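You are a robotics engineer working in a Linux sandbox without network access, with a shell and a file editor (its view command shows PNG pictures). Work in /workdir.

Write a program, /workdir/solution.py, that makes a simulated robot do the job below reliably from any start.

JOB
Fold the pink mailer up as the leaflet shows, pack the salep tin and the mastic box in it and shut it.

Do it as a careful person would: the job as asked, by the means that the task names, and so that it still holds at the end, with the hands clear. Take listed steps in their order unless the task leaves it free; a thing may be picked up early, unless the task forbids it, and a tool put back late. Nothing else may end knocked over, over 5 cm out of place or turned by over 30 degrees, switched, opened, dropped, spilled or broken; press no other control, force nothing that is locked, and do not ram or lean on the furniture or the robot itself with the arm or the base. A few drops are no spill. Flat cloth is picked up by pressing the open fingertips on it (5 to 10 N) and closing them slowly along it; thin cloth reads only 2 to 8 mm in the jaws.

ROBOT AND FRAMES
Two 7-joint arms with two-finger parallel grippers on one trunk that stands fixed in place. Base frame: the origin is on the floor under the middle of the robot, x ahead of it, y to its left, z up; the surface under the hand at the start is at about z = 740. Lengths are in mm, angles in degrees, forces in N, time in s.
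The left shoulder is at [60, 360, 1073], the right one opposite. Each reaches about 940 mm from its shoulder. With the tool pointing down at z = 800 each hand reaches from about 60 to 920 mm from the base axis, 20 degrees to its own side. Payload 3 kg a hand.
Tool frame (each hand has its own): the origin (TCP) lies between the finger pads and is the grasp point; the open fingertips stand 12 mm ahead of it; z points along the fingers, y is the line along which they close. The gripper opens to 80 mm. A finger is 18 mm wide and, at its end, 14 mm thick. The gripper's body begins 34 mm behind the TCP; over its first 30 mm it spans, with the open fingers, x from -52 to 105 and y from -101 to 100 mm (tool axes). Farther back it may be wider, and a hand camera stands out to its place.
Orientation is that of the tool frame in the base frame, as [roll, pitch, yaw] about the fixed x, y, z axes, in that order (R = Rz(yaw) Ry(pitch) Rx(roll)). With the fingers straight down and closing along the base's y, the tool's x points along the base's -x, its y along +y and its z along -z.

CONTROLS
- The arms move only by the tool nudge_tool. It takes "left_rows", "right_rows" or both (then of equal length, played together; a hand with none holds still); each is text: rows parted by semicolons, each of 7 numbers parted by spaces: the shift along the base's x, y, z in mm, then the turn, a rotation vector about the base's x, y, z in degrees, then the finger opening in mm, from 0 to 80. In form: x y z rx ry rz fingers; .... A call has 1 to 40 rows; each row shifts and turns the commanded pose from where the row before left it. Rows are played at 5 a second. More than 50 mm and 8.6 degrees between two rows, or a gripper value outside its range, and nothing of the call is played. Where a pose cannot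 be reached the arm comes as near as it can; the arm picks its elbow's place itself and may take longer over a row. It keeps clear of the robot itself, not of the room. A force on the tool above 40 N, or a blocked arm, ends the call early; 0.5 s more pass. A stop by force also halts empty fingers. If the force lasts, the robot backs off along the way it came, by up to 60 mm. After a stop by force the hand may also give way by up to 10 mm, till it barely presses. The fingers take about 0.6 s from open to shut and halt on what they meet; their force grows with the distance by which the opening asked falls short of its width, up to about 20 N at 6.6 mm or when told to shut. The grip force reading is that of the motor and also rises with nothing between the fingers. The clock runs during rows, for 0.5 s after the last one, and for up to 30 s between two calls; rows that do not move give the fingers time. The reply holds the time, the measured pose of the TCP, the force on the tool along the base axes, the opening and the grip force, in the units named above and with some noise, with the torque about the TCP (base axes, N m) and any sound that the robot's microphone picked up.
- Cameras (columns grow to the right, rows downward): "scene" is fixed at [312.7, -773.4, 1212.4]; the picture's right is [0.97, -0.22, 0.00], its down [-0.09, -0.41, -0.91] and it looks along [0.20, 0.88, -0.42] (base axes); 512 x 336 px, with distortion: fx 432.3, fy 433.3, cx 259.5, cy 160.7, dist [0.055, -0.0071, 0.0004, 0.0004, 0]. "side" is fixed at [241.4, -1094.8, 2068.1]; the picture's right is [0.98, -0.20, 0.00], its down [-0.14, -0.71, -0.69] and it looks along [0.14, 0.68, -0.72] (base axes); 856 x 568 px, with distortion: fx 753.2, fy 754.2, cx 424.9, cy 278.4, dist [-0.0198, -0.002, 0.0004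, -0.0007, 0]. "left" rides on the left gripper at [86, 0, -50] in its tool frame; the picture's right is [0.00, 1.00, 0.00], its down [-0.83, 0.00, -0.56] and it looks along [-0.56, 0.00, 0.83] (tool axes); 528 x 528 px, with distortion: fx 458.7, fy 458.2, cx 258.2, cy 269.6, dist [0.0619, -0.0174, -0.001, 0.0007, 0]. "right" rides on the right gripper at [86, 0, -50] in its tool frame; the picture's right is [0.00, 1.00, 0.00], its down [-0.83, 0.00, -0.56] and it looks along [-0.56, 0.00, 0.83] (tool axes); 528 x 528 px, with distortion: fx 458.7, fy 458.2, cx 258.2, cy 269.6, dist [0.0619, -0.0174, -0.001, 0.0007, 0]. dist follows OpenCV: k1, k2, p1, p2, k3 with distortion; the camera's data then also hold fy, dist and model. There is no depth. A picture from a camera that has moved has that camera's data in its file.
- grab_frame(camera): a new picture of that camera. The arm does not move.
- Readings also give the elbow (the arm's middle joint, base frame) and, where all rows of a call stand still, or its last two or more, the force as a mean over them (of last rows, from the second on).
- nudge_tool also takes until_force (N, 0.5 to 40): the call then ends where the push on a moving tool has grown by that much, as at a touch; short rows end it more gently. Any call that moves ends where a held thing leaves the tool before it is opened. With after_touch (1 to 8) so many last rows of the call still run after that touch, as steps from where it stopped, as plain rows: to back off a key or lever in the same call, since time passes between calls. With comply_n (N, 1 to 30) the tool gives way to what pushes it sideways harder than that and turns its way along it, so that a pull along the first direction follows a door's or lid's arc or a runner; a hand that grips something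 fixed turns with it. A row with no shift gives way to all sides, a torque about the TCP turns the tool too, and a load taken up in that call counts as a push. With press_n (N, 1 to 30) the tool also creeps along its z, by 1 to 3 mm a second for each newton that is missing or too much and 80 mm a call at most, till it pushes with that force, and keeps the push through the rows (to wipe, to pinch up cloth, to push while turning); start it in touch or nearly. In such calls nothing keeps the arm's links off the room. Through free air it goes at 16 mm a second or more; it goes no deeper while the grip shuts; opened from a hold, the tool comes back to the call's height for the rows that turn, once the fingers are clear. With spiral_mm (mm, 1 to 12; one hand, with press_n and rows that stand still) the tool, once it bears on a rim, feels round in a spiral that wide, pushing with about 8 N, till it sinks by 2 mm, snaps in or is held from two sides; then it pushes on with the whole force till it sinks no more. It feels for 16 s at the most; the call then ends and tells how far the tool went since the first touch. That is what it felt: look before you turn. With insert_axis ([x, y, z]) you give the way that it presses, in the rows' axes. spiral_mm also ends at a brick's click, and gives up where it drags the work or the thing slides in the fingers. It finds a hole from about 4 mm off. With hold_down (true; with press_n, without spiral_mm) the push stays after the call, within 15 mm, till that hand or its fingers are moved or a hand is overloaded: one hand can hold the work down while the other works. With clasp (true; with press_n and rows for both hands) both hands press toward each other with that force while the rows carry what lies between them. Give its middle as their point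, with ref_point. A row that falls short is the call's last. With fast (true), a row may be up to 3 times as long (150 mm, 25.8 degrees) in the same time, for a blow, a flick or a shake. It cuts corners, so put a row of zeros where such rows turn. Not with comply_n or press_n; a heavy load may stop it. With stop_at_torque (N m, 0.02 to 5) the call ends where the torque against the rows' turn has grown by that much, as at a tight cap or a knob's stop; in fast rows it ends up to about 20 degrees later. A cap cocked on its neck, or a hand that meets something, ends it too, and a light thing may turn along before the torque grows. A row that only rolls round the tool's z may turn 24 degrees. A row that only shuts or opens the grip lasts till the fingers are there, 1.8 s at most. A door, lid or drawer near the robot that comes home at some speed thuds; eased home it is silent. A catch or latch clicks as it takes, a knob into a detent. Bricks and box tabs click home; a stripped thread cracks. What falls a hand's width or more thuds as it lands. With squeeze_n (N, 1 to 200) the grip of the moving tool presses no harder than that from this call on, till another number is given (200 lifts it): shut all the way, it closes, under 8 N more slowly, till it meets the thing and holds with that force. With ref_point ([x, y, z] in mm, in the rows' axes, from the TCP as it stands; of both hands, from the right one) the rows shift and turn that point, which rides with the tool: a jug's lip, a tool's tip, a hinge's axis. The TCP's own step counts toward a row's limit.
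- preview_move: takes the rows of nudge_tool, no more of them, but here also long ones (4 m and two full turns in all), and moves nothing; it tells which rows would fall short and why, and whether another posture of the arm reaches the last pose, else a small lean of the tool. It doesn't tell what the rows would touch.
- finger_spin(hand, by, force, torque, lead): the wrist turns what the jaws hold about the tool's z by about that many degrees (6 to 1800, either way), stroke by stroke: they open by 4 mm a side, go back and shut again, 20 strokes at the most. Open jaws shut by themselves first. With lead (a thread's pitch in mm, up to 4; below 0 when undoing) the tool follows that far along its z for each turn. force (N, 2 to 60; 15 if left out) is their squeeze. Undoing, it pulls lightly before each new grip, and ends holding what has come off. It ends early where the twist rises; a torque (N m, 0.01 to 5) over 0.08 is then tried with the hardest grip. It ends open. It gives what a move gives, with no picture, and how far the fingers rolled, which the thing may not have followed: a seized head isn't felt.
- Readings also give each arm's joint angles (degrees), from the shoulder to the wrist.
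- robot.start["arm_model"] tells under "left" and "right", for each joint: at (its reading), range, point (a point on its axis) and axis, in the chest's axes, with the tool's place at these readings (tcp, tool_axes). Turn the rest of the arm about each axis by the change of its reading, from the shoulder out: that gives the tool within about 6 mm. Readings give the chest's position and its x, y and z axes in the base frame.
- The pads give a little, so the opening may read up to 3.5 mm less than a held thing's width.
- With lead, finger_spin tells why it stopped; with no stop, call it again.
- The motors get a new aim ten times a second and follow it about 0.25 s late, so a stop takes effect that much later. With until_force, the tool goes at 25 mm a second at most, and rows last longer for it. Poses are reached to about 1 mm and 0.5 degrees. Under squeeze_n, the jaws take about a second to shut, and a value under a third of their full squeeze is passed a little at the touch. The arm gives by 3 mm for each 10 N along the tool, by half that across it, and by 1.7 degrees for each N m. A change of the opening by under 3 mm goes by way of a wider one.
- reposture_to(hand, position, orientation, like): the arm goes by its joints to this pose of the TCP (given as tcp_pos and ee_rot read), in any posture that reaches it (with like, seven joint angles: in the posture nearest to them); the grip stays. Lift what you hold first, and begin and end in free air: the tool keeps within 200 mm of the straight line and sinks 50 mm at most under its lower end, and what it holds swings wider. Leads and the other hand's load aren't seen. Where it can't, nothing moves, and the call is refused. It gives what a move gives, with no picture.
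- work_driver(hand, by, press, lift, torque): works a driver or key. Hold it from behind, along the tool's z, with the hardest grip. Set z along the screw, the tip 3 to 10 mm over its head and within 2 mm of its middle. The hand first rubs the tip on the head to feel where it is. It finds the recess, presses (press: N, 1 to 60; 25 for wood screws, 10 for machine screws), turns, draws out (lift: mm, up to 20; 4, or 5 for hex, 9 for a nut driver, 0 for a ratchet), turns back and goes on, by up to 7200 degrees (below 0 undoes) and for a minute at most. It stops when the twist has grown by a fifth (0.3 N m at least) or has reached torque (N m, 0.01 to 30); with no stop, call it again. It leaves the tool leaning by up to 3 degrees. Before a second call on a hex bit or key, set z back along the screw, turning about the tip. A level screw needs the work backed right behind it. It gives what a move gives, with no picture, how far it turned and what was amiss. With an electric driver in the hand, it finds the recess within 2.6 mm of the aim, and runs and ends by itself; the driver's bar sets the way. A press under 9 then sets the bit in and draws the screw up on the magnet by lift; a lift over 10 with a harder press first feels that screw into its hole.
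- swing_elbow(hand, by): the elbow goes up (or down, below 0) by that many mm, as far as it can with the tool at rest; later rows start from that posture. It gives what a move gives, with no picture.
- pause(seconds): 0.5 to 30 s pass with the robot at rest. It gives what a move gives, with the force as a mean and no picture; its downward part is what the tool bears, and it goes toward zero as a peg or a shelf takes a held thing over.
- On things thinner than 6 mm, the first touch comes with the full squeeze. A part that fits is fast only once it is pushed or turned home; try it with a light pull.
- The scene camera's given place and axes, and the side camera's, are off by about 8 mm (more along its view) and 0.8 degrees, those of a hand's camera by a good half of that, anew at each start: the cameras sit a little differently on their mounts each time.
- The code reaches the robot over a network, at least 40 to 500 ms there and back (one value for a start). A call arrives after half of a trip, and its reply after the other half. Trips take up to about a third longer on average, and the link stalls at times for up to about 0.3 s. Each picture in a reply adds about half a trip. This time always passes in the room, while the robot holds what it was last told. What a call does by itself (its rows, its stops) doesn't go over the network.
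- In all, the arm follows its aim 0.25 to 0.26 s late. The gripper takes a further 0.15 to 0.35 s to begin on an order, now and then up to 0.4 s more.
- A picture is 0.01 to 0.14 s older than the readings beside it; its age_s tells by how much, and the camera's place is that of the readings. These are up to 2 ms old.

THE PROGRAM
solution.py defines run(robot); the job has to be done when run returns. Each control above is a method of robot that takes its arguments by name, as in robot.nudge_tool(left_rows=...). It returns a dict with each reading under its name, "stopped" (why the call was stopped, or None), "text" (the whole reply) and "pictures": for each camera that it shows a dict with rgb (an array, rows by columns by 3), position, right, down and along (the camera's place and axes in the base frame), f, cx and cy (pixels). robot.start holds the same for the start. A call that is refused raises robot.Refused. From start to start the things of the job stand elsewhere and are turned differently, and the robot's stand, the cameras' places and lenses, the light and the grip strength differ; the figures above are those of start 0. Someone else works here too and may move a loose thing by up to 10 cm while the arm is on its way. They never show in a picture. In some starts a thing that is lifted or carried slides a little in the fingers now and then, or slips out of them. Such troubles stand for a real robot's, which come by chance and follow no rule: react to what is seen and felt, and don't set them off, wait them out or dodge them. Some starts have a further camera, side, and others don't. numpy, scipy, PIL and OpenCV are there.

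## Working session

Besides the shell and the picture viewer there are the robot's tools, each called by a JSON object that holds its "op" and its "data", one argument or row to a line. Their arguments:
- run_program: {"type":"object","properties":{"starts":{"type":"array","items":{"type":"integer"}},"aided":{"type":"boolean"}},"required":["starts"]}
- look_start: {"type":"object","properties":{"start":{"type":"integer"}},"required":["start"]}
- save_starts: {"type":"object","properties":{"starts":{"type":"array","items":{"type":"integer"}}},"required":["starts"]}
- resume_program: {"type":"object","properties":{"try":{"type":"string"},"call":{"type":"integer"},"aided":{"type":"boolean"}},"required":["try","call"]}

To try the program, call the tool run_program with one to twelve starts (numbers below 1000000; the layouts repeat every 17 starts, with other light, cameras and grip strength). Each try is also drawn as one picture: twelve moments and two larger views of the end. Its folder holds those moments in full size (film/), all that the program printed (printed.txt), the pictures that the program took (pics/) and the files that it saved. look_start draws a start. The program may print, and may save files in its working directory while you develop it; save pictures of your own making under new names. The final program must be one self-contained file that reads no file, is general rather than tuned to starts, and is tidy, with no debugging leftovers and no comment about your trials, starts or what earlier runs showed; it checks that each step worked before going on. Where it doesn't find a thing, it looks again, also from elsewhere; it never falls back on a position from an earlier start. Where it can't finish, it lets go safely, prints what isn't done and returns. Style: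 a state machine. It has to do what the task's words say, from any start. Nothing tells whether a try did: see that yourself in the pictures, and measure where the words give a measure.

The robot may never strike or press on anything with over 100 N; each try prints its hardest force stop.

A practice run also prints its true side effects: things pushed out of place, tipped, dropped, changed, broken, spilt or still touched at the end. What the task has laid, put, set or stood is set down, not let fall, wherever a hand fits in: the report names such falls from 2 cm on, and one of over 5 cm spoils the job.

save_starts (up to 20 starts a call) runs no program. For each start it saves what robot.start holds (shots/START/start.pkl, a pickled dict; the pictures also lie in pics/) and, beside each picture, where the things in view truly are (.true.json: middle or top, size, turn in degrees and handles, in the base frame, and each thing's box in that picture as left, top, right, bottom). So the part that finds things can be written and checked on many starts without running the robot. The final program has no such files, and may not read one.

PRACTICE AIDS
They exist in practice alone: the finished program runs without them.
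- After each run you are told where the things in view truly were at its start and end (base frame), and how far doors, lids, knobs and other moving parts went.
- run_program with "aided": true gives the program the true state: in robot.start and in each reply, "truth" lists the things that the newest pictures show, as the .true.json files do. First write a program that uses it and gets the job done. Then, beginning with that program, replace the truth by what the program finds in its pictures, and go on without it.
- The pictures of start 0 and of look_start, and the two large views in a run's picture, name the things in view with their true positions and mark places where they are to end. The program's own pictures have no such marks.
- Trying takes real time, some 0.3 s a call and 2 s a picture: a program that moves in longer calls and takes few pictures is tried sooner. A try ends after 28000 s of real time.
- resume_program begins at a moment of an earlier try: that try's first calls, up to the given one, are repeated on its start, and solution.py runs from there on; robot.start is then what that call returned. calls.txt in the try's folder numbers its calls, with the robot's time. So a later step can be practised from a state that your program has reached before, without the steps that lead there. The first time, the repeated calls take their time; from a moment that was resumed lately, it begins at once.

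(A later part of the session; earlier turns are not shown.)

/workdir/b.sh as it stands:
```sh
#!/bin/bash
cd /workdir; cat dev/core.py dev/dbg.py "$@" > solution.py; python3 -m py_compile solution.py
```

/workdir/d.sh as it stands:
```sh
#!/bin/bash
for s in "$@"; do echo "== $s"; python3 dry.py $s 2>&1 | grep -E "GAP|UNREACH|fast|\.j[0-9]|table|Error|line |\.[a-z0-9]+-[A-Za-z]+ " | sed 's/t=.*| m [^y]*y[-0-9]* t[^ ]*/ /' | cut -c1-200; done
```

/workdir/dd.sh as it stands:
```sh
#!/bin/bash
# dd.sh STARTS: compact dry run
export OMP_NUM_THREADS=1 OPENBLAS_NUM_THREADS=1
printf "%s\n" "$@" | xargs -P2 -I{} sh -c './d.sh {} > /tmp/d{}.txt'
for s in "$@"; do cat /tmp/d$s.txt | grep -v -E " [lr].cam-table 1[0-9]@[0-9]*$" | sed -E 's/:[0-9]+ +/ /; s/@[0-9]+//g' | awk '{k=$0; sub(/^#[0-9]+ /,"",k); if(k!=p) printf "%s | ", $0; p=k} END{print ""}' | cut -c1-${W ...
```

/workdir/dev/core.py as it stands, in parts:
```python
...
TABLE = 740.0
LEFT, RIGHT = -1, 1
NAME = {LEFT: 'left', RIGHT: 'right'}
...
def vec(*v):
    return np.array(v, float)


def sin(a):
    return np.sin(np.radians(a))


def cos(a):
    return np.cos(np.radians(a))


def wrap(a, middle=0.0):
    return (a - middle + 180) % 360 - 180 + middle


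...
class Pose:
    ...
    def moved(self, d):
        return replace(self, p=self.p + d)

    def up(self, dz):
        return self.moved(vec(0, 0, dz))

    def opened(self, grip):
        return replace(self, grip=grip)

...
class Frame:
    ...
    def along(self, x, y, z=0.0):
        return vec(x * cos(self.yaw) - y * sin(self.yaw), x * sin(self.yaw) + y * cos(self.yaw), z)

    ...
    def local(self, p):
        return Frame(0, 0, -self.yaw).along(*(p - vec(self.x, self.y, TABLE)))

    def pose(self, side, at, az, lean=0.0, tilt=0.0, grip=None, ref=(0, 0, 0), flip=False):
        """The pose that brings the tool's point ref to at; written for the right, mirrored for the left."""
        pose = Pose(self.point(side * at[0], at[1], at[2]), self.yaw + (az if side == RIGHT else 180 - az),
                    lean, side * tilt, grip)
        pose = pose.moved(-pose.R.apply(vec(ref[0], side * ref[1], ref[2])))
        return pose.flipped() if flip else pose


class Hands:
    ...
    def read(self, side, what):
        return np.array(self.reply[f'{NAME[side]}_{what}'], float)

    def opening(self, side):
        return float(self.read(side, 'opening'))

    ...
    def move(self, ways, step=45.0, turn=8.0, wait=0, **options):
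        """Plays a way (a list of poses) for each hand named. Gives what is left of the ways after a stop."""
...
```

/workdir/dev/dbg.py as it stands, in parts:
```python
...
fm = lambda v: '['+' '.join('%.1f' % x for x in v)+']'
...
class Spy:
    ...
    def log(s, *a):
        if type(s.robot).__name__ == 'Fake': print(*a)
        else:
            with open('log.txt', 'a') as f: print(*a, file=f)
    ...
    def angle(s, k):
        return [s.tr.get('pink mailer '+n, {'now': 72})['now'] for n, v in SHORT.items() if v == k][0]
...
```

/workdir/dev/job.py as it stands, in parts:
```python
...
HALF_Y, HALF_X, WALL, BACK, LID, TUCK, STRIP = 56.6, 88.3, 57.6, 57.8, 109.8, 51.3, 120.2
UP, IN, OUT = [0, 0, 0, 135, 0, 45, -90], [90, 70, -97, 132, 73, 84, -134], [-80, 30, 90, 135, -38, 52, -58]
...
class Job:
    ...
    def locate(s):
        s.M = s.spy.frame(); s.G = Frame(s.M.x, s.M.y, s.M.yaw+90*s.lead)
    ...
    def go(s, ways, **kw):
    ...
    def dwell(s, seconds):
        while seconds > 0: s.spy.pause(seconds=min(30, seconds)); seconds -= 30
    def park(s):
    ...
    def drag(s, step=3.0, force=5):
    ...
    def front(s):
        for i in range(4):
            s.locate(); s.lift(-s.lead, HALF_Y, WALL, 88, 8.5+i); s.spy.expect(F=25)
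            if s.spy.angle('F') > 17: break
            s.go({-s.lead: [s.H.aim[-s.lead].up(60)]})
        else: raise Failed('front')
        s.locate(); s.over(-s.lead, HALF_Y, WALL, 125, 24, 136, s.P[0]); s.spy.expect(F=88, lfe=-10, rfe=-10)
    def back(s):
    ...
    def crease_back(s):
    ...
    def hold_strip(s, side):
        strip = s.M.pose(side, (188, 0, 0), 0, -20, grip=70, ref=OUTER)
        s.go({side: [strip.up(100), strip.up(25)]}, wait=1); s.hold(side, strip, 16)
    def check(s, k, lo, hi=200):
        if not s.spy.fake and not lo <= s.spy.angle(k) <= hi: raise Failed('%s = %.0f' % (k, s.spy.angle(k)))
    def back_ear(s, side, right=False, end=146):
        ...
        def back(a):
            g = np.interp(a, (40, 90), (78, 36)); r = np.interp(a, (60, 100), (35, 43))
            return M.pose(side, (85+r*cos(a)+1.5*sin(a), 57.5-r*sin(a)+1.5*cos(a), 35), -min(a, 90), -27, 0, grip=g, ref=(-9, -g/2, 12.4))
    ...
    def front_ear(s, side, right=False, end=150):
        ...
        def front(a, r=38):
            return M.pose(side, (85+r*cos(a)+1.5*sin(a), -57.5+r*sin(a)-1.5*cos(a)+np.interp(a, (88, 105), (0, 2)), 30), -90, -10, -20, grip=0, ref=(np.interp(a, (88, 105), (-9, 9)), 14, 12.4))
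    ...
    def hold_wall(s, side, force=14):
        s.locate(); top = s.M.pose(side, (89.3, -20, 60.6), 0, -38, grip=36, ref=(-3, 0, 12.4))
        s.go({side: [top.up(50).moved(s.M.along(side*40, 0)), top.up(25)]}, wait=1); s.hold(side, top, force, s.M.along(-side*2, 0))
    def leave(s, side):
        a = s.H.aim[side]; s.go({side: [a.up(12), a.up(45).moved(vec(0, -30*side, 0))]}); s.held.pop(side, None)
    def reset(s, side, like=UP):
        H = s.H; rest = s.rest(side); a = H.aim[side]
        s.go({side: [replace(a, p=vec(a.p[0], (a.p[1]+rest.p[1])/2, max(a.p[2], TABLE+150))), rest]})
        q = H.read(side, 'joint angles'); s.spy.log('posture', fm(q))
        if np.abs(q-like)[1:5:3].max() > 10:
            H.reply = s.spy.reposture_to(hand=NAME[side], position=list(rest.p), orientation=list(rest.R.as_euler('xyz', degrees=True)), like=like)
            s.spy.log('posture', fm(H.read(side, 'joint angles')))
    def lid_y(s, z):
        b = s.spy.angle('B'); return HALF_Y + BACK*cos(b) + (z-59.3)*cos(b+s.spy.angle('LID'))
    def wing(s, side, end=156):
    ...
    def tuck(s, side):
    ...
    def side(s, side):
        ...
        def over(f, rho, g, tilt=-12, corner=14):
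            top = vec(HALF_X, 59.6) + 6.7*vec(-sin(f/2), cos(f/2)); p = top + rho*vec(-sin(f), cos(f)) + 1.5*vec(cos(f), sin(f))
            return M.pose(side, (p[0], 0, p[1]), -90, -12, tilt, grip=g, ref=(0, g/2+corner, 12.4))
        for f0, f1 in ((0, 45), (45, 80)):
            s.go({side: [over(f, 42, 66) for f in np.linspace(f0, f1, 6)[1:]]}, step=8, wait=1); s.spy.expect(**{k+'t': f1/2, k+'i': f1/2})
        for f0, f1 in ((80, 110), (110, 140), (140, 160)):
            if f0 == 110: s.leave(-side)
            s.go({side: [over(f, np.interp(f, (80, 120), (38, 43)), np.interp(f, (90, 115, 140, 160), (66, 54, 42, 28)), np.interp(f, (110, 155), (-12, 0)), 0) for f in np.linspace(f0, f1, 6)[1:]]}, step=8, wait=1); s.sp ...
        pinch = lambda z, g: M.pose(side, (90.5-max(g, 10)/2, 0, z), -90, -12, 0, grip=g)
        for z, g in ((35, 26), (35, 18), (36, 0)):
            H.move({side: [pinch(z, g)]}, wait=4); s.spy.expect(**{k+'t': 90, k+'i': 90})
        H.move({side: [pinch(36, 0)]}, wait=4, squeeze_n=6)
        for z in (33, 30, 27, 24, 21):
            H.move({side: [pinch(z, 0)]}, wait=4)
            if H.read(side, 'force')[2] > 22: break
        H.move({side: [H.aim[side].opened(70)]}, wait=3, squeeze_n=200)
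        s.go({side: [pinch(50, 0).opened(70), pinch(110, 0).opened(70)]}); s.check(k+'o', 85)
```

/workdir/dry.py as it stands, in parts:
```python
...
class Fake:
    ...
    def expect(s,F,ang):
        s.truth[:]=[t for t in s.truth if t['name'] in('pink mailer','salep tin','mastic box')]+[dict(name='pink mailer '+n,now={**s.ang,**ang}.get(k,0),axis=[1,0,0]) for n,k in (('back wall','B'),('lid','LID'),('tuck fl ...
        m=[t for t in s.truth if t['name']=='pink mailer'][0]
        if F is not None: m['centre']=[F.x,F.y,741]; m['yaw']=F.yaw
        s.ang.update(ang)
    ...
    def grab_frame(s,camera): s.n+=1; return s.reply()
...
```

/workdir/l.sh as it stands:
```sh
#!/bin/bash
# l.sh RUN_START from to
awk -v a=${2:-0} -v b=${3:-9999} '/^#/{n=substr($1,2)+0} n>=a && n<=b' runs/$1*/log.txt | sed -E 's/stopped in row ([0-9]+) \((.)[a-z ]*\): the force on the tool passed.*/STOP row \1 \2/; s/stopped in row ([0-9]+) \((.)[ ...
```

```bash
cd /workdir; python3 - <<'E'
s=open('dev/job.py').read()
a=s.index("        pinch = lambda z, g: M.pose(side, (90.5")
s=s[:a]+'''        def pinch(z, g, tilt=0):
            return M.pose(side, (85+(9.7-max(g, 12))/2*0 - np.interp(g, (12, 30), (0, 7)), 0, z), -90, -12, tilt, grip=g)
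        s.go({side: [pinch(35, 30, 8), pinch(33, 28, 16)]}, wait=2); s.spy.expect(**{k+'t': 90, k+'i': 70})
        for i in range(3):
            H.move({side: [pinch(32, 0, 16)]}, wait=6, squeeze_n=200); s.spy.expect(**{k+'t': 90, k+'i': 90})
            H.move({side: [pinch(35, 0, 0)]}, turn=4, wait=4)
            if H.opening(side) < 11: break
            H.move({side: [pinch(35, 0)]}, wait=4, squeeze_n=5); H.move({side: [pinch(32, 0, 16)]}, turn=4, wait=1)
        H.move({side: [pinch(35, 0)]}, wait=4, squeeze_n=6)
        for z in (33, 30, 27, 24, 21):
            H.move({side: [pinch(z, 0)]}, wait=4)
            if H.read(side, 'force')[2] > 22: break
        H.move({side: [H.aim[side].opened(70)]}, wait=3, squeeze_n=200)
        s.go({side: [pinch(50, 0).opened(70), pinch(110, 0).opened(70)]}); s.check(k+'o', 85)
    def pack(s, name, width, x, shove=0):
        H = s.H; t = s.spy.tr[name]; cx, cy, _ = t['centre']; side = LEFT if cy > 0 else RIGHT
        az = min((t['yaw'], t['yaw']+180), key=lambda a: abs(wrap(a+150*side)))
        a = Pose(vec(cx, cy, TABLE+19), az, grip=80)
        s.go({side: [a.up(150), a.up(30)]}); s.go({side: [a]}, step=10); s.go({side: [a.opened(0)]}, wait=4)
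        s.locate(); M = s.M; P = lambda x, y, z, g=0: M.pose(side, (x, y, z), -90, grip=g)
        s.go({side: [a.opened(0).up(80), P(220, -30, 100), P(x, -25, 100), P(x, 2, 85), P(x, 3, 50)]}, step=30, wait=1)
        z = 30 if shove else 34.5
        s.go({side: [P(x, 3, z)]}, step=6, wait=2); s.go({side: [P(x, 3, z, width+6)]}, wait=4)
        s.go({side: [P(x, 3, 48, width+6)]}, step=8)
        if shove:
            s.go({side: [P(x-width/2-18, 3, 48, 0), P(x-width/2-18, 3, 29.5, 0)]}, step=10, wait=2)
            s.go({side: [P(x-width/2-14+shove, 3, 29.5, 0), P(x-width/2-18+shove, 3, 29.5, 0)]}, step=4, wait=2)
        s.go({side: [P(0, 0, 60), P(0, -30, 100), P(220, -30, 130)]})
        t = s.spy.tr[name]; s.locate(); s.spy.log(name, fm(s.M.local(np.array(t['centre']))), t['yaw']-s.M.yaw, t.get('tilt'))
    def shut(s, side):
        H = s.H; s.locate(); M = s.M; y0 = s.lid_y(59.3); B = s.spy.angle('B'); a0 = B+s.spy.angle('LID')
        def spot(a, p): return vec(y0, 59.3) + (LID-p)*vec(cos(a), sin(a)) + 1.5*vec(sin(a), -cos(a))
        def push(a, p, tilt, g=80): return M.pose(side, (0, *spot(a, p)), 0, 0, tilt, grip=g, ref=(0, g/2, 12.4))
        def cradle(a, T, p=30, q=25):
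            d = spot(a, p) - spot(a, 0) + 1.5*vec(sin(a), -cos(a)) - q*vec(cos(a+T), sin(a+T)) - 1.5*vec(sin(a+T), -cos(a+T))
            return push(a, p, np.degrees(np.arctan2(d[1], d[0])), np.linalg.norm(d))
        first = push(a0-7, 15, -28)
        s.go({side: [first.up(70).moved(M.along(side*120, -40)), first.up(60).moved(M.along(0, 5)), first]}, step=25, wait=1)
        for k0, k1 in ((a0-7, 90), (90, 105), (105, 120), (120, 135)):
            s.go({side: [push(a, np.interp(a, (70, 130), (15, 30)), np.interp(a, (70, 135), (-28, -24))) for a in np.linspace(k0, k1, 6)[1:]]}, step=8, wait=1); s.spy.expect(LID=k1-B)
        for k0, k1 in ((0, .01), (.01, .5), (.5, 1)):
            s.go({side: [cradle(135+10*k, 45+63*k) for k in np.linspace(k0, k1, 6)[1:]]}, step=6, wait=2); s.spy.expect(LID=135+10*k1-B, T=45+63*k1)
        s.go({side: [cradle(a, 108-(a-145)*.4) for a in np.linspace(145, 160, 6)[1:]]}, step=6, wait=2); s.spy.expect(LID=160-B, T=102)
        s.go({side: [push(160, 30, 0, 50), push(160, 30, -15, 56)]}, step=6, wait=2)
        for a in (166, 172, 176, 180, 182, 184, 186):
            s.go({side: [push(a, 30, -15, 56)]}, step=4, wait=3); s.spy.expect(LID=min(a, 180)-B, T=90)
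            if H.read(side, 'force')[2] > 9: break
        s.dwell(10)
        s.go({side: [H.aim[side].up(8), H.aim[side].up(25)]}, step=3, wait=3); s.go({side: [H.aim[side].up(60)]})
'''
s=s.replace("(85+(9.7-max(g, 12))/2*0 - np.interp","(85 - np.interp")
s=s.replace("top = s.M.pose(side, (89.3, -20, 60.6), 0, -38, grip=36, ref=(-3, 0, 12.4))","top = s.M.pose(side, (89.3, -27, 60.6), -25, -34.5, -15, grip=0, ref=(-3, 0, 12.4))")
open('dev/job.py','w').write(s)
E
cat > dev/x1.py <<'E'
def run(robot):
    J = Job(robot); H = J.H; J.P = (148, 149) if J.lead == RIGHT else (149.5, 150)
    try:
        J.park(); J.drag(); J.front(); J.back(); J.crease_back(); t = J.lead; J.reset(t, IN); J.back_ear(t); J.front_ear(t)
        J.reset(t); J.locate(); J.hold_strip(t); J.leave(-t); J.reset(-t, IN)
        J.back_ear(-t, True); J.front_ear(-t, True); J.side(-t)
        J.reset(-t); J.hold_wall(-t); J.leave(t); J.reset(t, IN); J.side(t)
        J.reset(t); J.hold_wall(-t); J.wing(t); J.leave(-t); J.reset(-t); J.reset(t); J.hold_wall(t); J.wing(-t); J.reset(-t, OUT); J.tuck(-t); J.reset(-t)
        J.leave(t); J.reset(t)
        J.pack('salep tin', 56, 17, 19); J.reset(LEFT); J.pack('mastic box', 50, 21); J.reset(RIGHT)
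        J.hold_wall(-t); J.shut(t); J.reset(t); J.leave(-t); J.reset(-t); J.dwell(20)
        J.spy.grab_frame(camera='scene'); J.spy.grab_frame(camera=NAME[t])
    except Failed as e: J.spy.log('FAILED', e)
E
./b.sh dev/job.py dev/x1.py; time W=9000 ./dd.sh 15 9 | sed -E 's/.*#1(2|3)[0-9] side/SIDE/'
```

```text
== 15 | #81 crease_back r.block-LID -11 | #82 crease_back r.block-LID -12; r.slab-lw 2 | #83 crease_back r.block-LID -12 | #84 crease_back r.block-LID -9 | #90 back_ear r.block-rw -0 | #91 back_ear r.slab-F 3 | #108 back_ear l.block-lw -0 | #109 back_ear l.slab-F 3 | #112 back_ear l.block-LID -0; l.block-lw -0 | #114 back_ear l.block-LID 3; l.block-lw 1 | #140 side l.slab-lt 4; l.slab-li 4 | #141 side l.slab-lt -1; l.slab-li -1; l.slab-lo 1; l.slab-lfe 5 | #142 side l.slab-lo 5; l.slab-lt 2; l.slab-li 2 | #143 side l.slab-lo 2; l.slab-lt 0; l.slab-li 0 | #144 side l.slab-lo 2; l.slab-lt 1; l.slab-li 1 | #145 side l.slab-lo 3; l.slab-lt 3; l.slab-li 3 | #146 side l.slab-lo 1; l.slab-lt 1; l.slab-li 1 | #147 side l.slab-lfe 3; l.slab-lo -2; l.slab-lt -2; l.slab-li -2 | #148 side l.slab-lfe 1; l.slab-lo -4; l.slab-lt -4; l.slab-li -4 | #149 side l.slab-lfe -1; l.slab-lo -7; l.slab-lt -7; l.slab-li -7 | #150 side l.slab-lfe -3; l.slab-lo -9; l.slab-lt -9; l.slab-li -9 | #155 hold_wall l.slab-lw 1 | #156 hold l.slab-lw 2 | #173 leave l.slab-lw 3 | #174 side r.slab-rt 4; r.slab-ri 4 | #175 side r.slab-rt -1; r.slab-ri -1; r.slab-ro 1; r.slab-rfe 5 | #176 side r.slab-ro 5; r.slab-rt 2; r.slab-ri 2; GAP -4 l.slab/r.fore | #177 side GAP -0 l.slab/r.fore; r.slab-ro 2; r.slab-rt 0; r.slab-ri 0 | #178 side GAP 12 l.slab/r.fore; r.slab-ro 2; r.slab-rt 1; r.slab-ri 1 | #179 side r.slab-ro 3; r.slab-rt 3; r.slab-ri 3 | #180 side r.slab-ro 1; r.slab-rt 1; r.slab-ri 1 | #181 side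 r.slab-rfe 3; r.slab-ro -2; r.slab-rt -2; r.slab-ri -2 | #182 side r.slab-rfe 1; r.slab-ro -4; r.slab-rt -4; r.slab-ri -4 | #183 side r.slab-rfe -1; r.slab-ro -7; r.slab-rt -7; r.slab-ri -7 | #184 side r.slab-rfe -3; r.slab-ro -9; r.slab-rt -9; r.slab-ri -9 | #189 hold_wall l.slab-lw 1 | #190 hold l.slab-lw 2 | #193 wing r.slab-rw 4 | #199 leave l.slab-lw 3 | #206 wing l.slab-lw 4 | #217 tuck l.slab-T -1 | #219 tuck l.slab-T 4 | #232 pack l.slab-lo 3; l.slab-lt 3; l.slab-li 3; l.slab-ro 4; l.slab-rt 3; l.slab-ri 3 | #235 pack l.slab-ro 2; l.slab-rt 2; l.slab-ri 2 | #236 pack l.slab-lt 2; l.slab-li 2; l.slab-ro 2; l.slab-rt 2; l.slab-ri 2; l.slab-lo 2 | #239 pack r.slab-LID -3; r.slab-T 2; r.slab-rw -3 | #240 pack r.slab-LID -3; r.slab-rw -3 | #241 pack r.slab-LID -1; r.slab-rw -1 | #242 pack r.slab-LID -3; r.slab-rw -3 | #250 shut r.slab-T 2 | #251 shut r.slab-T -13 | #252 shut r.slab-T -0 | #258 shut r.j6=6 | #259 shut r.j6=7 | 
SIDE r.slab-rfe -3; r.slab-ro -9; r.slab-rt -9; r.slab-ri -9 | #143 hold_wall r.slab-rw 1 | #144 hold r.slab-rw 2 | #161 leave r.slab-rw 3 | #162 side l.slab-lt 4; l.slab-li 4 | #163 side l.slab-lt -1; l.slab-li -1; l.slab-lo 1; l.slab-lfe 5 | #164 side l.slab-lo 5; l.slab-lt 2; l.slab-li 2; GAP -3 r.slab/l.fore | #165 side GAP 1 r.slab/l.fore; l.slab-lo 2; l.slab-lt 0; l.slab-li 0 | #166 side l.slab-lo 2; l.slab-lt 1; l.slab-li 1 | #167 side l.slab-lo 3; l.slab-lt 3; l.slab-li 3 | #168 side l.slab-lo 1; l.slab-lt 1; l.slab-li 1 | #169 side l.slab-lfe 3; l.slab-lo -2; l.slab-lt -2; l.slab-li -2 | #170 side l.slab-lfe 1; l.slab-lo -4; l.slab-lt -4; l.slab-li -4 | #171 side l.slab-lfe -1; l.slab-lo -7; l.slab-lt -7; l.slab-li -7 | #172 side l.slab-lfe -3; l.slab-lo -9; l.slab-lt -9; l.slab-li -9 | #177 hold_wall r.slab-rw 1 | #178 hold r.slab-rw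 2 | #181 wing l.slab-lw 4 | #187 leave r.slab-rw 3 | #194 wing r.slab-rw 4 | #205 tuck r.slab-T -1 | #207 tuck r.slab-T 4 | #216 pack l.j6=7 | #217 pack l.j6=2 | #219 pack l.j6=3 | #220 pack l.slab-lo 3; l.slab-lt 3; l.slab-li 3; l.slab-ro 4; l.slab-rt 3; l.slab-ri 3 | #223 pack l.slab-ro 2; l.slab-rt 2; l.slab-ri 2 | #224 pack l.slab-lt 2; l.slab-li 2; l.slab-ro 2; l.slab-rt 2; l.slab-ri 2; l.slab-lo 2 | #227 pack r.j4=171; r.j6=3 | #228 pack r.j6=0 | #229 pack r.j6=-3 | #230 pack r.j6=0; r.j4=171 | #238 shut l.slab-T 2 | #239 shut l.slab-T -13 | #240 shut l.slab-T -0 | 
real	1m58.098s
user	3m51.641s
sys	0m0.507s
```

```bash
cd /workdir; python3 - <<'E'
s=open('dev/job.py').read()
s=s.replace("0, 0, tilt, grip=g, ref=(0, g/2, 12.4))","0, 0, tilt, grip=g, ref=(0, -g/2, 12.4))")
s=s.replace("s.go({side: [a.up(12), a.up(45).moved(vec(0, -30*side, 0))]})","s.go({side: [a.up(12), a.up(35).moved(vec(0, -30*side, 0)), a.up(70).moved(vec(0, -130*side, 0))]})")
s=s.replace("(89.3, -27, 60.6), -25, -34.5, -15","(89.3, -30, 60.6), -29, -33.5, -17.5")
open('dev/job.py','w').write(s)
E
./b.sh dev/job.py dev/x1.py; time W=9000 ./dd.sh 15 | sed -E 's/.*#15[0-9] side/SIDE/'
```

```text
SIDE l.slab-lfe -3; l.slab-lo -9; l.slab-lt -9; l.slab-li -9 | #174 side r.slab-rt 4; r.slab-ri 4 | #175 side r.slab-rt -1; r.slab-ri -1; r.slab-ro 1; r.slab-rfe 5 | #176 side r.slab-ro 5; r.slab-rt 2; r.slab-ri 2 | #177 side r.slab-ro 2; r.slab-rt 0; r.slab-ri 0 | #178 side r.slab-ro 2; r.slab-rt 1; r.slab-ri 1 | #179 side r.slab-ro 3; r.slab-rt 3; r.slab-ri 3 | #180 side r.slab-ro 1; r.slab-rt 1; r.slab-ri 1 | #181 side r.slab-rfe 3; r.slab-ro -2; r.slab-rt -2; r.slab-ri -2 | #182 side r.slab-rfe 1; r.slab-ro -4; r.slab-rt -4; r.slab-ri -4 | #183 side r.slab-rfe -1; r.slab-ro -7; r.slab-rt -7; r.slab-ri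 -7 | #184 side r.slab-rfe -3; r.slab-ro -9; r.slab-rt -9; r.slab-ri -9 | #193 wing r.slab-rw 4 | #206 wing l.slab-lw 4 | #217 tuck l.slab-T -1 | #219 tuck l.slab-T 4 | #232 pack l.slab-lo 3; l.slab-lt 3; l.slab-li 3; l.slab-ro 4; l.slab-rt 3; l.slab-ri 3 | #235 pack l.slab-ro 2; l.slab-rt 2; l.slab-ri 2 | #236 pack l.slab-lt 2; l.slab-li 2; l.slab-ro 2; l.slab-rt 2; l.slab-ri 2; l.slab-lo 2 | #239 pack r.slab-LID -3; r.slab-T 2; r.slab-rw -3 | #240 pack r.slab-LID -3; r.slab-rw -3 | #241 pack r.slab-LID -1; r.slab-rw -1 | #242 pack r.slab-LID -3; r.slab-rw -3 | #250 shut r.slab-T 2 | #251 shut r.slab-T -13 | #252 shut r.slab-T -0 | #258 shut r.j6=5 | #259 shut r.j6=6 | 
real	1m44.579s
user	1m43.776s
sys	0m0.215s
```

{"op": "run_program", "data": {
  "starts": [15,4,0],
  "aided": true
}}

```text
start 15: the program ran to its end; ended at 797 s after 318 calls; force stops 1, the hardest at 40 N; side effects: none; picture: runs/054_start15/film.png
truly, at the start (base frame, mm): pink mailer middle [599.0, 77.0, 741.0], turned 180.0 degrees; salep tin middle [537.0, 322.0, 748.0], turned 17.0 degrees; pink mailer inside top [599.0, 73.0, 743.0], turned 180.0 degrees; mastic box middle [590.0, -238.0, 748.0], turned 162.0 degrees; pink mailer tuck flap middle [598.0, -173.0, 741.0], turned to -0.0 degrees (shut 90.0, open 0.0); pink mailer lid middle [598.0, -93.0, 741.0], turned to -0.0 degrees (shut 90.0, open 0.0); pink mailer right lid wing middle [500.0, -93.0, 741.0], turned to 0.0 degrees (shut 90.0, open 0.0); pink mailer back wall middle [599.0, -9.0, 741.0], turned to -0.0 degrees (shut 90.0, open 0.0); pink mailer left lid wing middle [697.0, -94.0, 741.0], turned to 0.0 degrees (shut 90.0, open 0.0); pink mailer right front ear middle [489.0, 161.0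, 741.0], turned to -0.0 degrees (shut 90.0, open 0.0); pink mailer right back ear middle [489.0, -7.0, 741.0], turned to 0.0 degrees (shut 90.0, open 0.0); pink mailer front wall middle [599.0, 162.0, 741.0], turned to 0.0 degrees (shut 90.0, open 0.0); pink mailer left back ear middle [709.0, -8.0, 741.0], turned to 0.0 degrees (shut 90.0, open 0.0); pink mailer right outer wall middle [482.0, 77.0, 741.0], turned to -0.0 degrees (shut 90.0, open 0.0); pink mailer right wall top middle [449.0, 77.0, 741.0], turned to 0.0 degrees (shut 90.0, open 0.0); pink mailer right inner wall middle [417.0, 77.0, 741.0], turned to 0.0 degrees (shut 90.0, open 0.0)
truly, at the end (base frame, mm): pink mailer middle [517.0, -65.0, 741.0], turned -92.0 degrees; salep tin middle [522.0, -31.0, 751.0], turned -2.0 degrees; pink mailer inside top [521.0, -65.0, 743.0], turned -92.0 degrees; mastic box middle [520.0, -85.0, 751.0], turned 178.0 degrees; pink mailer right lid wing middle [512.0, -143.0, 816.0], turned to 88.4 degrees (shut 90.0, open 0.0); pink mailer right wall top middle [514.0, -150.0, 800.0], turned to 88.8 degrees (shut 90.0, open 0.0); pink mailer right outer wall middle [514.0, -154.0, 771.0], turned to 89.5 degrees (shut 90.0, open 0.0); pink mailer right back ear middle [545.0, -151.0, 769.0], turned to 89.5 degrees (shut 90.0, open 0.0); pink mailer right inner wall middle [514.0, -146.0, 771.0], turned to 90.5 degrees (shut 90.0, open 0.0); pink mailer right front ear middle [481.0, -149.0, 771.0], turned to 89.5 degrees (shut 90.0, open 0.0); pink mailer lid middle [528.0, -65.0, 833.0], turned to 51.7 degrees (shut 90.0, open 0.0); pink mailer tuck flap middle [461.0, -63.0, 855.0], turned to 60.0 degrees (shut 90.0, open 0.0); pink mailer back wall middle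 [573.0, -67.0, 771.0], turned to 91.3 degrees (shut 90.0, open 0.0); pink mailer front wall middle [458.0, -63.0, 770.0], turned to 85.7 degrees (shut 90.0, open 0.0); pink mailer left lid wing middle [517.0, 12.0, 816.0], turned to 89.9 degrees (shut 90.0, open 0.0); pink mailer left wall top middle [519.0, 20.0, 800.0], turned to 84.0 degrees (shut 90.0, open 0.0)
truly, parts that move: pink mailer tuck flap turns from 90 (shut) to 0 (open) degrees: -0 at the start, -24.7 to 133.4 on the way, 60 at the end; pink mailer lid turns from 90 (shut) to 0 (open) degrees: -0 at the start, -41.2 to 84 on the way, 51.7 at the end; pink mailer right lid wing turns from 90 (shut) to 0 (open) degrees: 0 at the start, 0 to 151.6 on the way, 88.4 at the end; pink mailer back wall turns from 90 (shut) to 0 (open) degrees: -0 at the start, -0 to 148.2 on the way, 91.3 at the end; pink mailer left lid wing turns from 90 (shut) to 0 (open) degrees: 0 at the start, 0 to 153.4 on the way, 89.9 at the end; pink mailer right front ear turns from 90 (shut) to 0 (open) degrees: -0 at the start, -23.6 to 146 on the way, 89.5 at the end; pink mailer right back ear turns from 90 (shut) to 0 (open) degrees: 0 at the start, -27.8 to 141.3 on the way, 89.5 at the end; pink mailer front wall turns from 90 (shut) to 0 (open) degrees: 0 at the start, 0 to 146.8 on the way, 85.7 at the end

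start 4: the program ran to its end; ended at 786 s after 315 calls; force stops 1, the hardest at 40 N; side effects: none; picture: runs/054_start4/film.png
truly, at the start (base frame, mm): pink mailer middle [564.0, 6.0, 741.0], turned -46.0 degrees; salep tin middle [504.0, 283.0, 748.0], turned -65.0 degrees; pink mailer inside top [567.0, 9.0, 743.0], turned -46.0 degrees; mastic box middle [443.0, -236.0, 748.0], turned 41.0 degrees; pink mailer right front ear middle [580.0, -131.0, 741.0], turned to -0.0 degrees (shut 90.0, open 0.0); pink mailer front wall middle [503.0, -53.0, 741.0], turned to 0.0 degrees (shut 90.0, open 0.0); pink mailer right outer wall middle [646.0, -78.0, 741.0], turned to -0.0 degrees (shut 90.0, open 0.0); pink mailer right wall top middle [668.0, -101.0, 741.0], turned to 0.0 degrees (shut 90.0, open 0.0); pink mailer left lid wing middle [617.0, 196.0, 741.0], turned to 0.0 degrees (shut 90.0, open 0.0); pink mailer right inner wall middle [691.0, -124.0, 741.0], turned to 0.0 degrees (shut 90.0, open 0.0); pink mailer left back ear middle [547.0, 144.0, 741.0], turned to 0.0 degrees (shut 90.0, open 0.0); pink mailer left inner wall middle [437.0, 136.0, 741.0], turned to 0.0 degrees (shut 90.0, open 0.0); pink mailer left wall top middle [459.0, 113.0, 741.0], turned to 0.0 degrees (shut 90.0, open 0.0); pink mailer left outer wall middle [482.0, 90.0, 741.0], turned to -0.0 degrees (shut 90.0, open 0.0); pink mailer lid middle [685.0, 125.0, 741.0], turned to -0.0 degrees (shut 90.0, open 0.0); pink mailer back wall middle [625.0, 66.0, 741.0], turned to -0.0 degrees (shut 90.0, open 0.0)
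truly, at the end (base frame, mm): pink mailer middle [488.0, 67.0, 741.0], turned -87.0 degrees; salep tin middle [491.0, 103.0, 751.0], turned 3.0 degrees; pink mailer inside top [492.0, 67.0, 743.0], turned -87.0 degrees; mastic box middle [493.0, 47.0, 751.0], turned 3.0 degrees; pink mailer left lid wing middle [482.0, 144.0, 815.0], turned to 90.4 degrees (shut 90.0, open 0.0); pink mailer left wall top middle [484.0, 152.0, 800.0], turned to 87.4 degrees (shut 90.0, open 0.0); pink mailer left back ear middle [515.0, 154.0, 769.0], turned to 89.5 degrees (shut 90.0, open 0.0); pink mailer left outer wall middle [483.0, 155.0, 771.0], turned to 89.5 degrees (shut 90.0, open 0.0); pink mailer left inner wall middle [484.0, 148.0, 771.0], turned to 91.9 degrees (shut 90.0, open 0.0); pink mailer left front ear middle [450.0, 150.0, 771.0], turned to 89.5 degrees (shut 90.0, open 0.0); pink mailer lid middle [499.0, 68.0, 832.0], turned to 52.4 degrees (shut 90.0, open 0.0); pink mailer tuck flap middle [431.0, 64.0, 855.0], turned to 57.3 degrees (shut 90.0, open 0.0); pink mailer back wall middle [544.0, 70.0, 771.0], turned to 91.3 degrees (shut 90.0, open 0.0); pink mailer front wall middle [430.0, 64.0, 770.0], turned to 86.5 degrees (shut 90.0, open 0.0); pink mailer right lid wing middle [490.0, -11.0, 815.0], turned to 87.9 degrees (shut 90.0, open 0.0); pink mailer right wall top middle [493.0, -18.0, 800.0], turned to 86.9 degrees (shut 90.0, open 0.0)
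truly, parts that move: pink mailer right front ear turns from 90 (shut) to 0 (open) degrees: -0 at the start, -27.8 to 146.1 on the way, 89.5 at the end; pink mailer front wall turns from 90 (shut) to 0 (open) degrees: 0 at the start, 0 to 148.3 on the way, 86.5 at the end; pink mailer right outer wall turns from 90 (shut) to 0 (open) degrees: -0 at the start, -0.2 to 90.4 on the way, 89.5 at the end; pink mailer right wall top turns from 90 (shut) to 0 (open) degrees: 0 at the start, -1.5 to 98.3 on the way, 86.9 at the end; pink mailer left lid wing turns from 90 (shut) to 0 (open) degrees: 0 at the start, 0 to 157 on the way, 90.4 at the end; pink mailer right inner wall turns from 90 (shut) to 0 (open) degrees: 0 at the start, -1.1 to 109.5 on the way, 92.4 at the end; pink mailer left back ear turns from 90 (shut) to 0 (open) degrees: 0 at the start, -30.4 to 143.3 on the way, 89.5 at the end; pink mailer left inner wall turns from 90 (shut) to 0 (open) degrees: 0 at the start, -0.3 to 109.1 on the way, 91.9 at the end

start 0: the program ran to its end; ended at 855 s after 330 calls; force stops 0; side effects: mastic box was dropped, not set down; mastic box was let fall 7 cm into its place; picture: runs/054_start0/film.png
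truly, at the start (base frame, mm): pink mailer middle [422.0, 156.0, 741.0], turned -135.0 degrees; salep tin middle [363.0, 364.0, 748.0], turned -112.0 degrees; pink mailer inside top [425.0, 153.0, 743.0], turned -135.0 degrees; mastic box middle [492.0, -273.0, 748.0], turned 178.0 degrees; pink mailer left front ear middle [440.0, 293.0, 741.0], turned to -0.0 degrees (shut 90.0, open 0.0); pink mailer left wall top middle [528.0, 261.0, 741.0], turned to 0.0 degrees (shut 90.0, open 0.0); pink mailer left inner wall middle [551.0, 284.0, 741.0], turned to 0.0 degrees (shut 90.0, open 0.0); pink mailer left outer wall middle [505.0, 239.0, 741.0], turned to -0.0 degrees (shut 90.0, open 0.0); pink mailer front wall middle [362.0, 216.0, 741.0], turned to 0.0 degrees (shut 90.0, open 0.0); pink mailer left back ear middle [559.0, 173.0, 741.0], turned to 0.0 degrees (shut 90.0, open 0.0); pink mailer tuck flap middle [598.0, -21.0, 741.0], turned to -0.0 degrees (shut 90.0, open 0.0); pink mailer right lid wing middle [472.0, -34.0, 741.0], turned to 0.0 degrees (shut 90.0, open 0.0); pink mailer back wall middle [482.0, 95.0, 741.0], turned to -0.0 degrees (shut 90.0, open 0.0); pink mailer lid middle [541.0, 36.0, 741.0], turned to -0.0 degrees (shut 90.0, open 0.0); pink mailer right front ear middle [285.0, 138.0, 741.0], turned to -0.0 degrees (shut 90.0, open 0.0); pink mailer right outer wall middle [338.0, 73.0, 741.0], turned to -0.0 degrees (shut 90.0, open 0.0)
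truly, at the end (base frame, mm): pink mailer middle [497.0, -72.0, 741.0], turned -94.0 degrees; salep tin middle [500.0, -39.0, 751.0], turned -5.0 degrees; pink mailer inside top [501.0, -72.0, 743.0], turned -94.0 degrees; mastic box middle [485.0, -274.0, 748.0], turned -176.0 degrees; pink mailer right wall top middle [491.0, -157.0, 800.0], turned to 88.3 degrees (shut 90.0, open 0.0); pink mailer right back ear middle [522.0, -159.0, 769.0], turned to 89.5 degrees (shut 90.0, open 0.0); pink mailer right outer wall middle [491.0, -160.0, 771.0], turned to 89.5 degrees (shut 90.0, open 0.0); pink mailer right lid wing middle [492.0, -149.0, 776.0], turned to 88.9 degrees (shut 90.0, open 0.0); pink mailer right inner wall middle [492.0, -153.0, 771.0], turned to 91.0 degrees (shut 90.0, open 0.0); pink mailer right front ear middle [458.0, -154.0, 771.0], turned to 89.5 degrees (shut 90.0, open 0.0); pink mailer lid middle [498.0, -72.0, 797.0], turned to 91.1 degrees (shut 90.0, open 0.0); pink mailer back wall middle [553.0, -76.0, 771.0], turned to 91.2 degrees (shut 90.0, open 0.0); pink mailer tuck flap middle [444.0, -68.0, 770.0], turned to 88.3 degrees (shut 90.0, open 0.0); pink mailer front wall middle [439.0, -67.0, 770.0], turned to 86.3 degrees (shut 90.0, open 0.0); pink mailer left wall top middle [504.0, 13.0, 800.0], turned to 89.0 degrees (shut 90.0, open 0.0); pink mailer left outer wall middle [504.0, 17.0, 771.0], turned to 89.5 degrees (shut 90.0, open 0.0)
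truly, parts that move: pink mailer left front ear turns from 90 (shut) to 0 (open) degrees: -0 at the start, -26.8 to 145.1 on the way, 89.5 at the end; pink mailer left wall top turns from 90 (shut) to 0 (open) degrees: 0 at the start, -1.6 to 98.5 on the way, 89 at the end; pink mailer left inner wall turns from 90 (shut) to 0 (open) degrees: 0 at the start, -1.5 to 106.7 on the way, 90.3 at the end; pink mailer left outer wall turns from 90 (shut) to 0 (open) degrees: -0 at the start, -0.8 to 90.4 on the way, 89.5 at the end; pink mailer front wall turns from 90 (shut) to 0 (open) degrees: 0 at the start, 0 to 147.8 on the way, 86.3 at the end; pink mailer left back ear turns from 90 (shut) to 0 (open) degrees: 0 at the start, -29.1 to 142.1 on the way, 89.5 at the end; pink mailer tuck flap turns from 90 (shut) to 0 (open) degrees: -0 at the start, -24.7 to 125 on the way, 88.3 at the end; pink mailer right lid wing turns from 90 (shut) to 0 (open) degrees: 0 at the start, 0 to 148.9 on the way, 88.9 at the end
```

```bash
cd /workdir; for r in 054_start15 054_start0; do echo $r; W=220 ./l.sh $r 255 | grep -v bear | sed -E 's/\| m /|/; s/ (lfe|rfe|lbe|rbe|lo|ro|lt|rt|li|ri)=(8[4-9]|9[0-5])//g' | grep -v -E "reset|posture" | grep -E "pack|shut|tin|mastic|dwell|STOP|SHORT"; done
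```

```text
054_start15
260 dwell | F=86 B=84 LID=-41 T=106 lw=90 rw=88 |533 -62 y-89 
268 pack L[-440.6 74.2 49.2] f[1.0 0.4 -0.1] g79 | F=86 B=84 LID=-17 T=50 rw=88 |532 -62 y-89 
269 pack L[-440.4 73.6 18.5] f[0.4 -0.2 1.1] g79 | F=86 B=84 LID=-17 T=50 rw=88 |532 -62 y-89 
270 pack L[-440.4 73.6 18.6] f[-0.8 -0.1 -0.2] g55 | F=86 B=84 LID=-17 T=50 rw=88 |532 -62 y-89 
271 pack L[-17.6 3.9 50.0] f[0.3 0.1 0.3] g55 | F=86 B=84 LID=-17 |532 -62 y-89 
272 pack L[-17.6 3.3 29.9] f[-0.3 -0.8 -0.8] g55 | F=86 B=84 |532 -62 y-89 
273 pack L[-17.6 3.3 29.9] f[-0.1 0.8 -0.3] g62 | F=86 B=84 |532 -62 y-89 
274 pack L[-17.4 3.5 47.5] f[-0.0 -0.7 0.3] g62 | F=86 B=84 LID=-17 |532 -62 y-89 
275 pack L[28.7 3.7 29.1] f[-0.3 -0.3 -0.2] g0 | F=86 B=84 LID=-17 |532 -62 y-89 
276 pack L[10.1 2.8 29.8] f[-0.4 0.2 0.0] g0 | F=86 B=84 |532 -62 y-89 
277 pack L[-220.1 -30.0 130.6] f[0.8 -0.3 -1.0] g0 | F=86 B=84 LID=-17 T=50 lw=90 rw=88 |532 -62 y-89 
salep tin [-33.9 4.7 11.0] 89.89067787136867 0
279 pack R[319.2 60.4 48.8] f[0.1 -0.2 -0.6] g79 | F=86 B=84 LID=-17 T=50 lw=90 rw=88 |532 -62 y-89 
280 pack R[319.0 59.7 18.3] f[-0.4 0.3 0.4] g79 | F=86 B=84 LID=-17 T=50 lw=90 rw=88 |532 -62 y-89 
281 pack R[319.1 59.6 18.6] f[-0.1 -0.4 -0.4] g48 | F=86 B=84 LID=-17 T=50 lw=90 rw=88 |532 -62 y-89 
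282 pack R[20.3 3.0 50.9] f[0.0 0.0 0.6] g48 | F=86 B=84 LID=-17 rw=88 |532 -62 y-89 
283 pack R[19.8 3.3 35.4] f[0.2 0.5 0.0] g48 | F=86 B=84 |532 -62 y-89 
284 pack R[19.9 3.3 35.4] f[0.2 -0.8 -0.2] g56 | F=86 B=84 |532 -62 y-89 
285 pack R[20.4 3.9 48.8] f[-0.3 -0.2 0.0] g56 | F=86 B=84 LID=-17 rw=88 |532 -62 y-89 
286 pack R[218.3 -30.3 130.9] f[-0.5 -1.4 0.2] g0 | F=86 B=84 LID=-17 T=50 lw=90 rw=88 |532 -62 y-89 
mastic box [20.1 3.6 11.0] -90.10932212863133 0
293 shut R[-0.2 82.7 171.4] f[-0.0 -0.2 0.0] g80 | F=86 B=84 LID=-17 T=50 lw=90 rw=88 |532 -62 y-89 
294 shut R[-0.3 34.9 179.3] f[0.5 1.0 -0.8] g80 | F=86 B=84 LID=5 T=50 lw=90 rw=88 |532 -62 y-89 
295 shut R[-1.1 12.1 172.2] f[0.4 2.6 0.1] g80 | F=86 B=86 LID=17 T=50 lw=90 rw=88 |532 -62 y-89 
296 shut R[-0.9 -7.3 160.9] f[-0.3 1.8 1.7] g80 | F=86 B=91 LID=23 T=50 lw=90 rw=88 |532 -62 y-89 
297 shut R[-1.2 -23.4 146.3] f[0.2 0.1 2.5] g80 | F=86 B=91 LID=38 T=50 lw=90 rw=88 |532 -62 y-89 
298 shut R[-2.1 -8.7 145.3] f[-0.7 0.4 0.7] g52 | F=86 B=91 LID=35 T=63 lw=90 rw=88 |520 -63 y-90 STOP row 2 l
STOPPED STOP row 2 l
301 shut R[-0.2 0.4 138.9] f[-1.8 -1.5 1.7] g52 | F=86 B=91 LID=32 T=87 lw=90 rw=88 |520 -63 y-90 
302 shut R[-0.1 -7.9 127.6] f[-1.6 -2.6 3.3] g45 | F=86 B=91 LID=40 T=110 lw=90 rw=88 |520 -63 y-90 
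303 shut R[-0.1 -10.1 116.1] f[-1.0 -0.9 3.4] g34 | F=86 B=91 LID=43 T=133 lw=90 rw=88 |520 -63 y-90 
304 shut R[-0.0 -21.7 92.7] f[-0.3 0.7 2.3] g37 | F=86 B=91 LID=61 T=133 lw=90 rw=88 |520 -63 y-90 
305 shut R[-1.0 -20.9 107.4] f[0.2 -0.1 2.4] g56 | F=86 B=91 LID=61 T=77 lw=90 rw=88 |517 -65 y-92 
306 shut R[-1.7 -22.9 101.4] f[-0.0 0.4 2.7] g56 | F=86 B=91 LID=67 T=75 lw=90 rw=88 |517 -65 y-92 
307 shut R[-1.7 -25.2 93.3] f[-0.2 -0.8 2.4] g56 | F=86 B=91 LID=75 T=75 lw=90 rw=88 |517 -65 y-92 
308 shut R[-2.0 -25.9 88.7] f[0.4 -1.5 7.2] g56 | F=86 B=91 LID=81 T=62 lw=90 rw=89 |517 -65 y-92 
309 shut R[-1.8 -25.6 85.6] f[-0.5 -3.8 13.2] g55 | F=86 B=91 LID=84 T=48 lw=90 rw=89 |517 -65 y-92 
310 dwell | F=86 B=91 LID=84 T=46 lw=90 rw=89 |517 -65 y-92 
311 shut R[-1.2 -25.6 105.2] f[0.2 0.7 1.2] g56 | F=86 B=91 LID=65 T=60 lw=90 rw=88 |517 -65 y-92 
312 shut R[-1.9 -26.2 164.8] f[0.5 0.2 -0.3] g56 | F=86 B=91 LID=52 T=60 lw=90 rw=88 |517 -65 y-92 
316 dwell | F=86 B=91 LID=52 T=60 lw=90 rw=88 |517 -65 y-92 
054_start0
272 dwell | F=86 B=84 LID=-41 T=106 lw=89 rw=87 |508 -65 y-87 
280 pack L[-434.9 -121.2 48.2] f[0.2 -0.5 -0.6] g79 | F=86 B=84 LID=-17 T=50 lw=89 rw=87 |508 -64 y-87 
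281 pack L[-435.6 -122.9 19.3] f[-0.7 0.4 -0.7] g79 | F=86 B=84 LID=-17 T=50 lw=89 rw=87 |508 -64 y-87 
282 pack L[-435.6 -122.9 19.3] f[-0.1 -0.7 -0.3] g55 | F=86 B=84 LID=-17 T=50 lw=89 rw=87 |508 -64 y-87 
283 pack L[-18.2 1.8 49.9] f[0.1 -0.7 -0.1] g55 | F=86 B=84 LID=-17 lw=89 |508 -64 y-87 
284 pack L[-18.2 1.6 29.1] f[-0.7 0.1 -1.0] g55 | F=86 B=84 |508 -64 y-87 
285 pack L[-18.2 1.6 29.1] f[0.0 0.7 -1.0] g61 | F=86 B=84 |508 -64 y-87 
286 pack L[-17.0 2.5 47.9] f[0.3 0.1 -0.4] g61 | F=86 B=84 LID=-17 |508 -64 y-87 
287 pack L[28.6 3.9 29.9] f[0.7 0.9 0.3] g0 | F=86 B=84 LID=-17 |508 -64 y-87 
288 pack L[10.2 3.8 30.8] f[0.5 -0.8 0.0] g0 | F=86 B=84 |508 -64 y-87 
289 pack L[-219.4 -30.6 129.1] f[-0.4 0.4 0.0] g0 | F=86 B=84 LID=-17 T=50 lw=89 rw=87 |508 -64 y-87 
salep tin [-34.0 1.7 11.0] 90.10319608041618 0
291 pack R[315.5 5.9 50.4] f[-0.4 0.0 0.2] g79 | F=86 B=84 LID=-17 lw=89 rw=87 |508 -64 y-87 
292 pack R[315.5 6.2 20.6] f[0.3 -0.1 -0.2] g79 | F=86 B=84 LID=-17 lw=89 rw=87 |508 -64 y-87 
293 pack R[315.9 6.0 20.6] f[0.2 -0.5 0.2] g48 | F=86 B=84 LID=-17 lw=89 rw=87 |508 -64 y-87 
294 pack R[129.8 -27.1 100.9] f[-0.6 -0.4 0.5] g0 | F=86 B=84 LID=-17 T=50 rw=87 |508 -64 y-87 stopped in row 12 (right hand): the held thing left the tool; the commanded po
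STOPPED stopped in row 12 (right hand): the held thing left the tool; the commanded pose is now the measured one
295 pack R[23.0 2.0 50.5] f[1.4 -0.8 0.0] g0 | F=86 B=84 LID=-17 rw=87 |508 -64 y-87 
296 pack R[22.8 2.2 34.7] f[0.5 -0.1 0.2] g0 | F=86 B=84 LID=-17 |508 -64 y-87 
297 pack R[22.8 2.2 34.7] f[0.0 0.0 0.0] g56 | F=86 B=84 LID=-17 |508 -64 y-87 
298 pack R[22.9 2.7 48.0] f[0.0 0.6 0.1] g56 | F=86 B=84 LID=-17 rw=87 |508 -64 y-87 
299 pack R[221.3 -30.7 131.1] f[-0.8 -0.5 -0.2] g0 | F=86 B=84 LID=-17 T=50 lw=89 rw=87 |508 -64 y-87 
mastic box [208.6 -33.6 8.0] -88.89680391958382 0
306 shut R[0.6 81.3 170.8] f[0.1 0.1 0.3] g79 | F=86 B=84 LID=-17 T=50 lw=89 rw=87 |508 -64 y-87 
307 shut R[-0.6 34.1 178.1] f[0.8 -0.0 -0.3] g80 | F=86 B=85 LID=5 T=50 lw=89 rw=87 |508 -64 y-87 
308 shut R[-0.4 10.4 171.7] f[0.9 1.6 0.7] g80 | F=86 B=87 LID=16 T=50 lw=89 rw=87 |508 -65 y-88 
309 shut R[-0.8 -8.5 160.5] f[0.1 2.2 2.3] g79 | F=86 B=91 LID=24 T=50 lw=89 rw=87 |508 -65 y-88 
310 shut R[0.0 -24.6 146.1] f[-1.0 1.8 0.9] g80 | F=86 B=91 LID=39 T=50 lw=89 rw=87 |508 -65 y-88 
311 shut R[-2.6 -6.5 140.2] f[0.3 -0.5 2.6] g52 | F=86 B=91 LID=37 T=70 lw=89 rw=87 |502 -68 y-91 
312 shut R[-2.1 -14.6 127.9] f[1.0 -2.4 3.0] g45 | F=86 B=91 LID=43 T=98 lw=89 rw=87 |502 -68 y-91 
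313 shut R[-2.3 -17.7 116.5] f[0.6 0.3 2.7] g36 | F=86 B=91 LID=47 T=125 lw=89 rw=88 |503 -68 y-91 
314 shut R[-2.6 -28.2 93.1] f[0.4 -2.7 4.3] g37 | F=86 B=91 LID=64 T=125 lw=89 rw=88 |501 -69 y-92 
315 shut R[-3.1 -25.8 108.8] f[-0.1 1.1 2.0] g56 | F=86 B=91 LID=63 T=101 lw=89 rw=88 |497 -71 y-94 
316 shut R[-3.1 -29.0 101.6] f[-0.1 0.6 3.8] g56 | F=86 B=91 LID=69 T=100 lw=89 rw=88 |497 -71 y-94 
317 shut R[-2.9 -31.1 94.0] f[0.1 -0.8 3.7] g55 | F=86 B=91 LID=77 T=98 lw=89 rw=89 |497 -71 y-94 
318 shut R[-2.9 -31.7 87.9] f[-0.7 -0.7 2.9] g55 | F=86 B=91 LID=84 T=94 lw=89 rw=89 |497 -71 y-94 
319 shut R[-2.7 -31.8 81.5] f[0.2 -2.0 2.0] g55 | F=86 B=91 LID=91 T=88 lw=89 rw=89 |497 -71 y-94 
320 shut R[-2.8 -31.6 80.7] f[0.9 -4.6 8.3] g54 | F=86 B=91 LID=91 T=88 lw=89 rw=89 |497 -71 y-94 
321 shut R[-2.8 -31.3 79.6] f[2.1 -3.5 12.4] g54 | F=86 B=91 LID=91 T=88 lw=89 rw=89 |497 -71 y-94 
322 dwell | F=86 B=91 LID=91 T=88 lw=89 rw=89 |498 -71 y-94 
323 shut R[-2.5 -32.3 100.2] f[0.3 -0.6 -0.6] g56 | F=86 B=91 LID=91 T=88 lw=89 rw=89 |498 -71 y-94 
324 shut R[-4.1 -32.9 160.4] f[0.6 0.4 0.8] g56 | F=86 B=91 LID=91 T=88 lw=89 rw=89 |498 -71 y-94 
328 dwell | F=86 B=91 LID=91 T=88 rw=89 |497 -72 y-94 
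```

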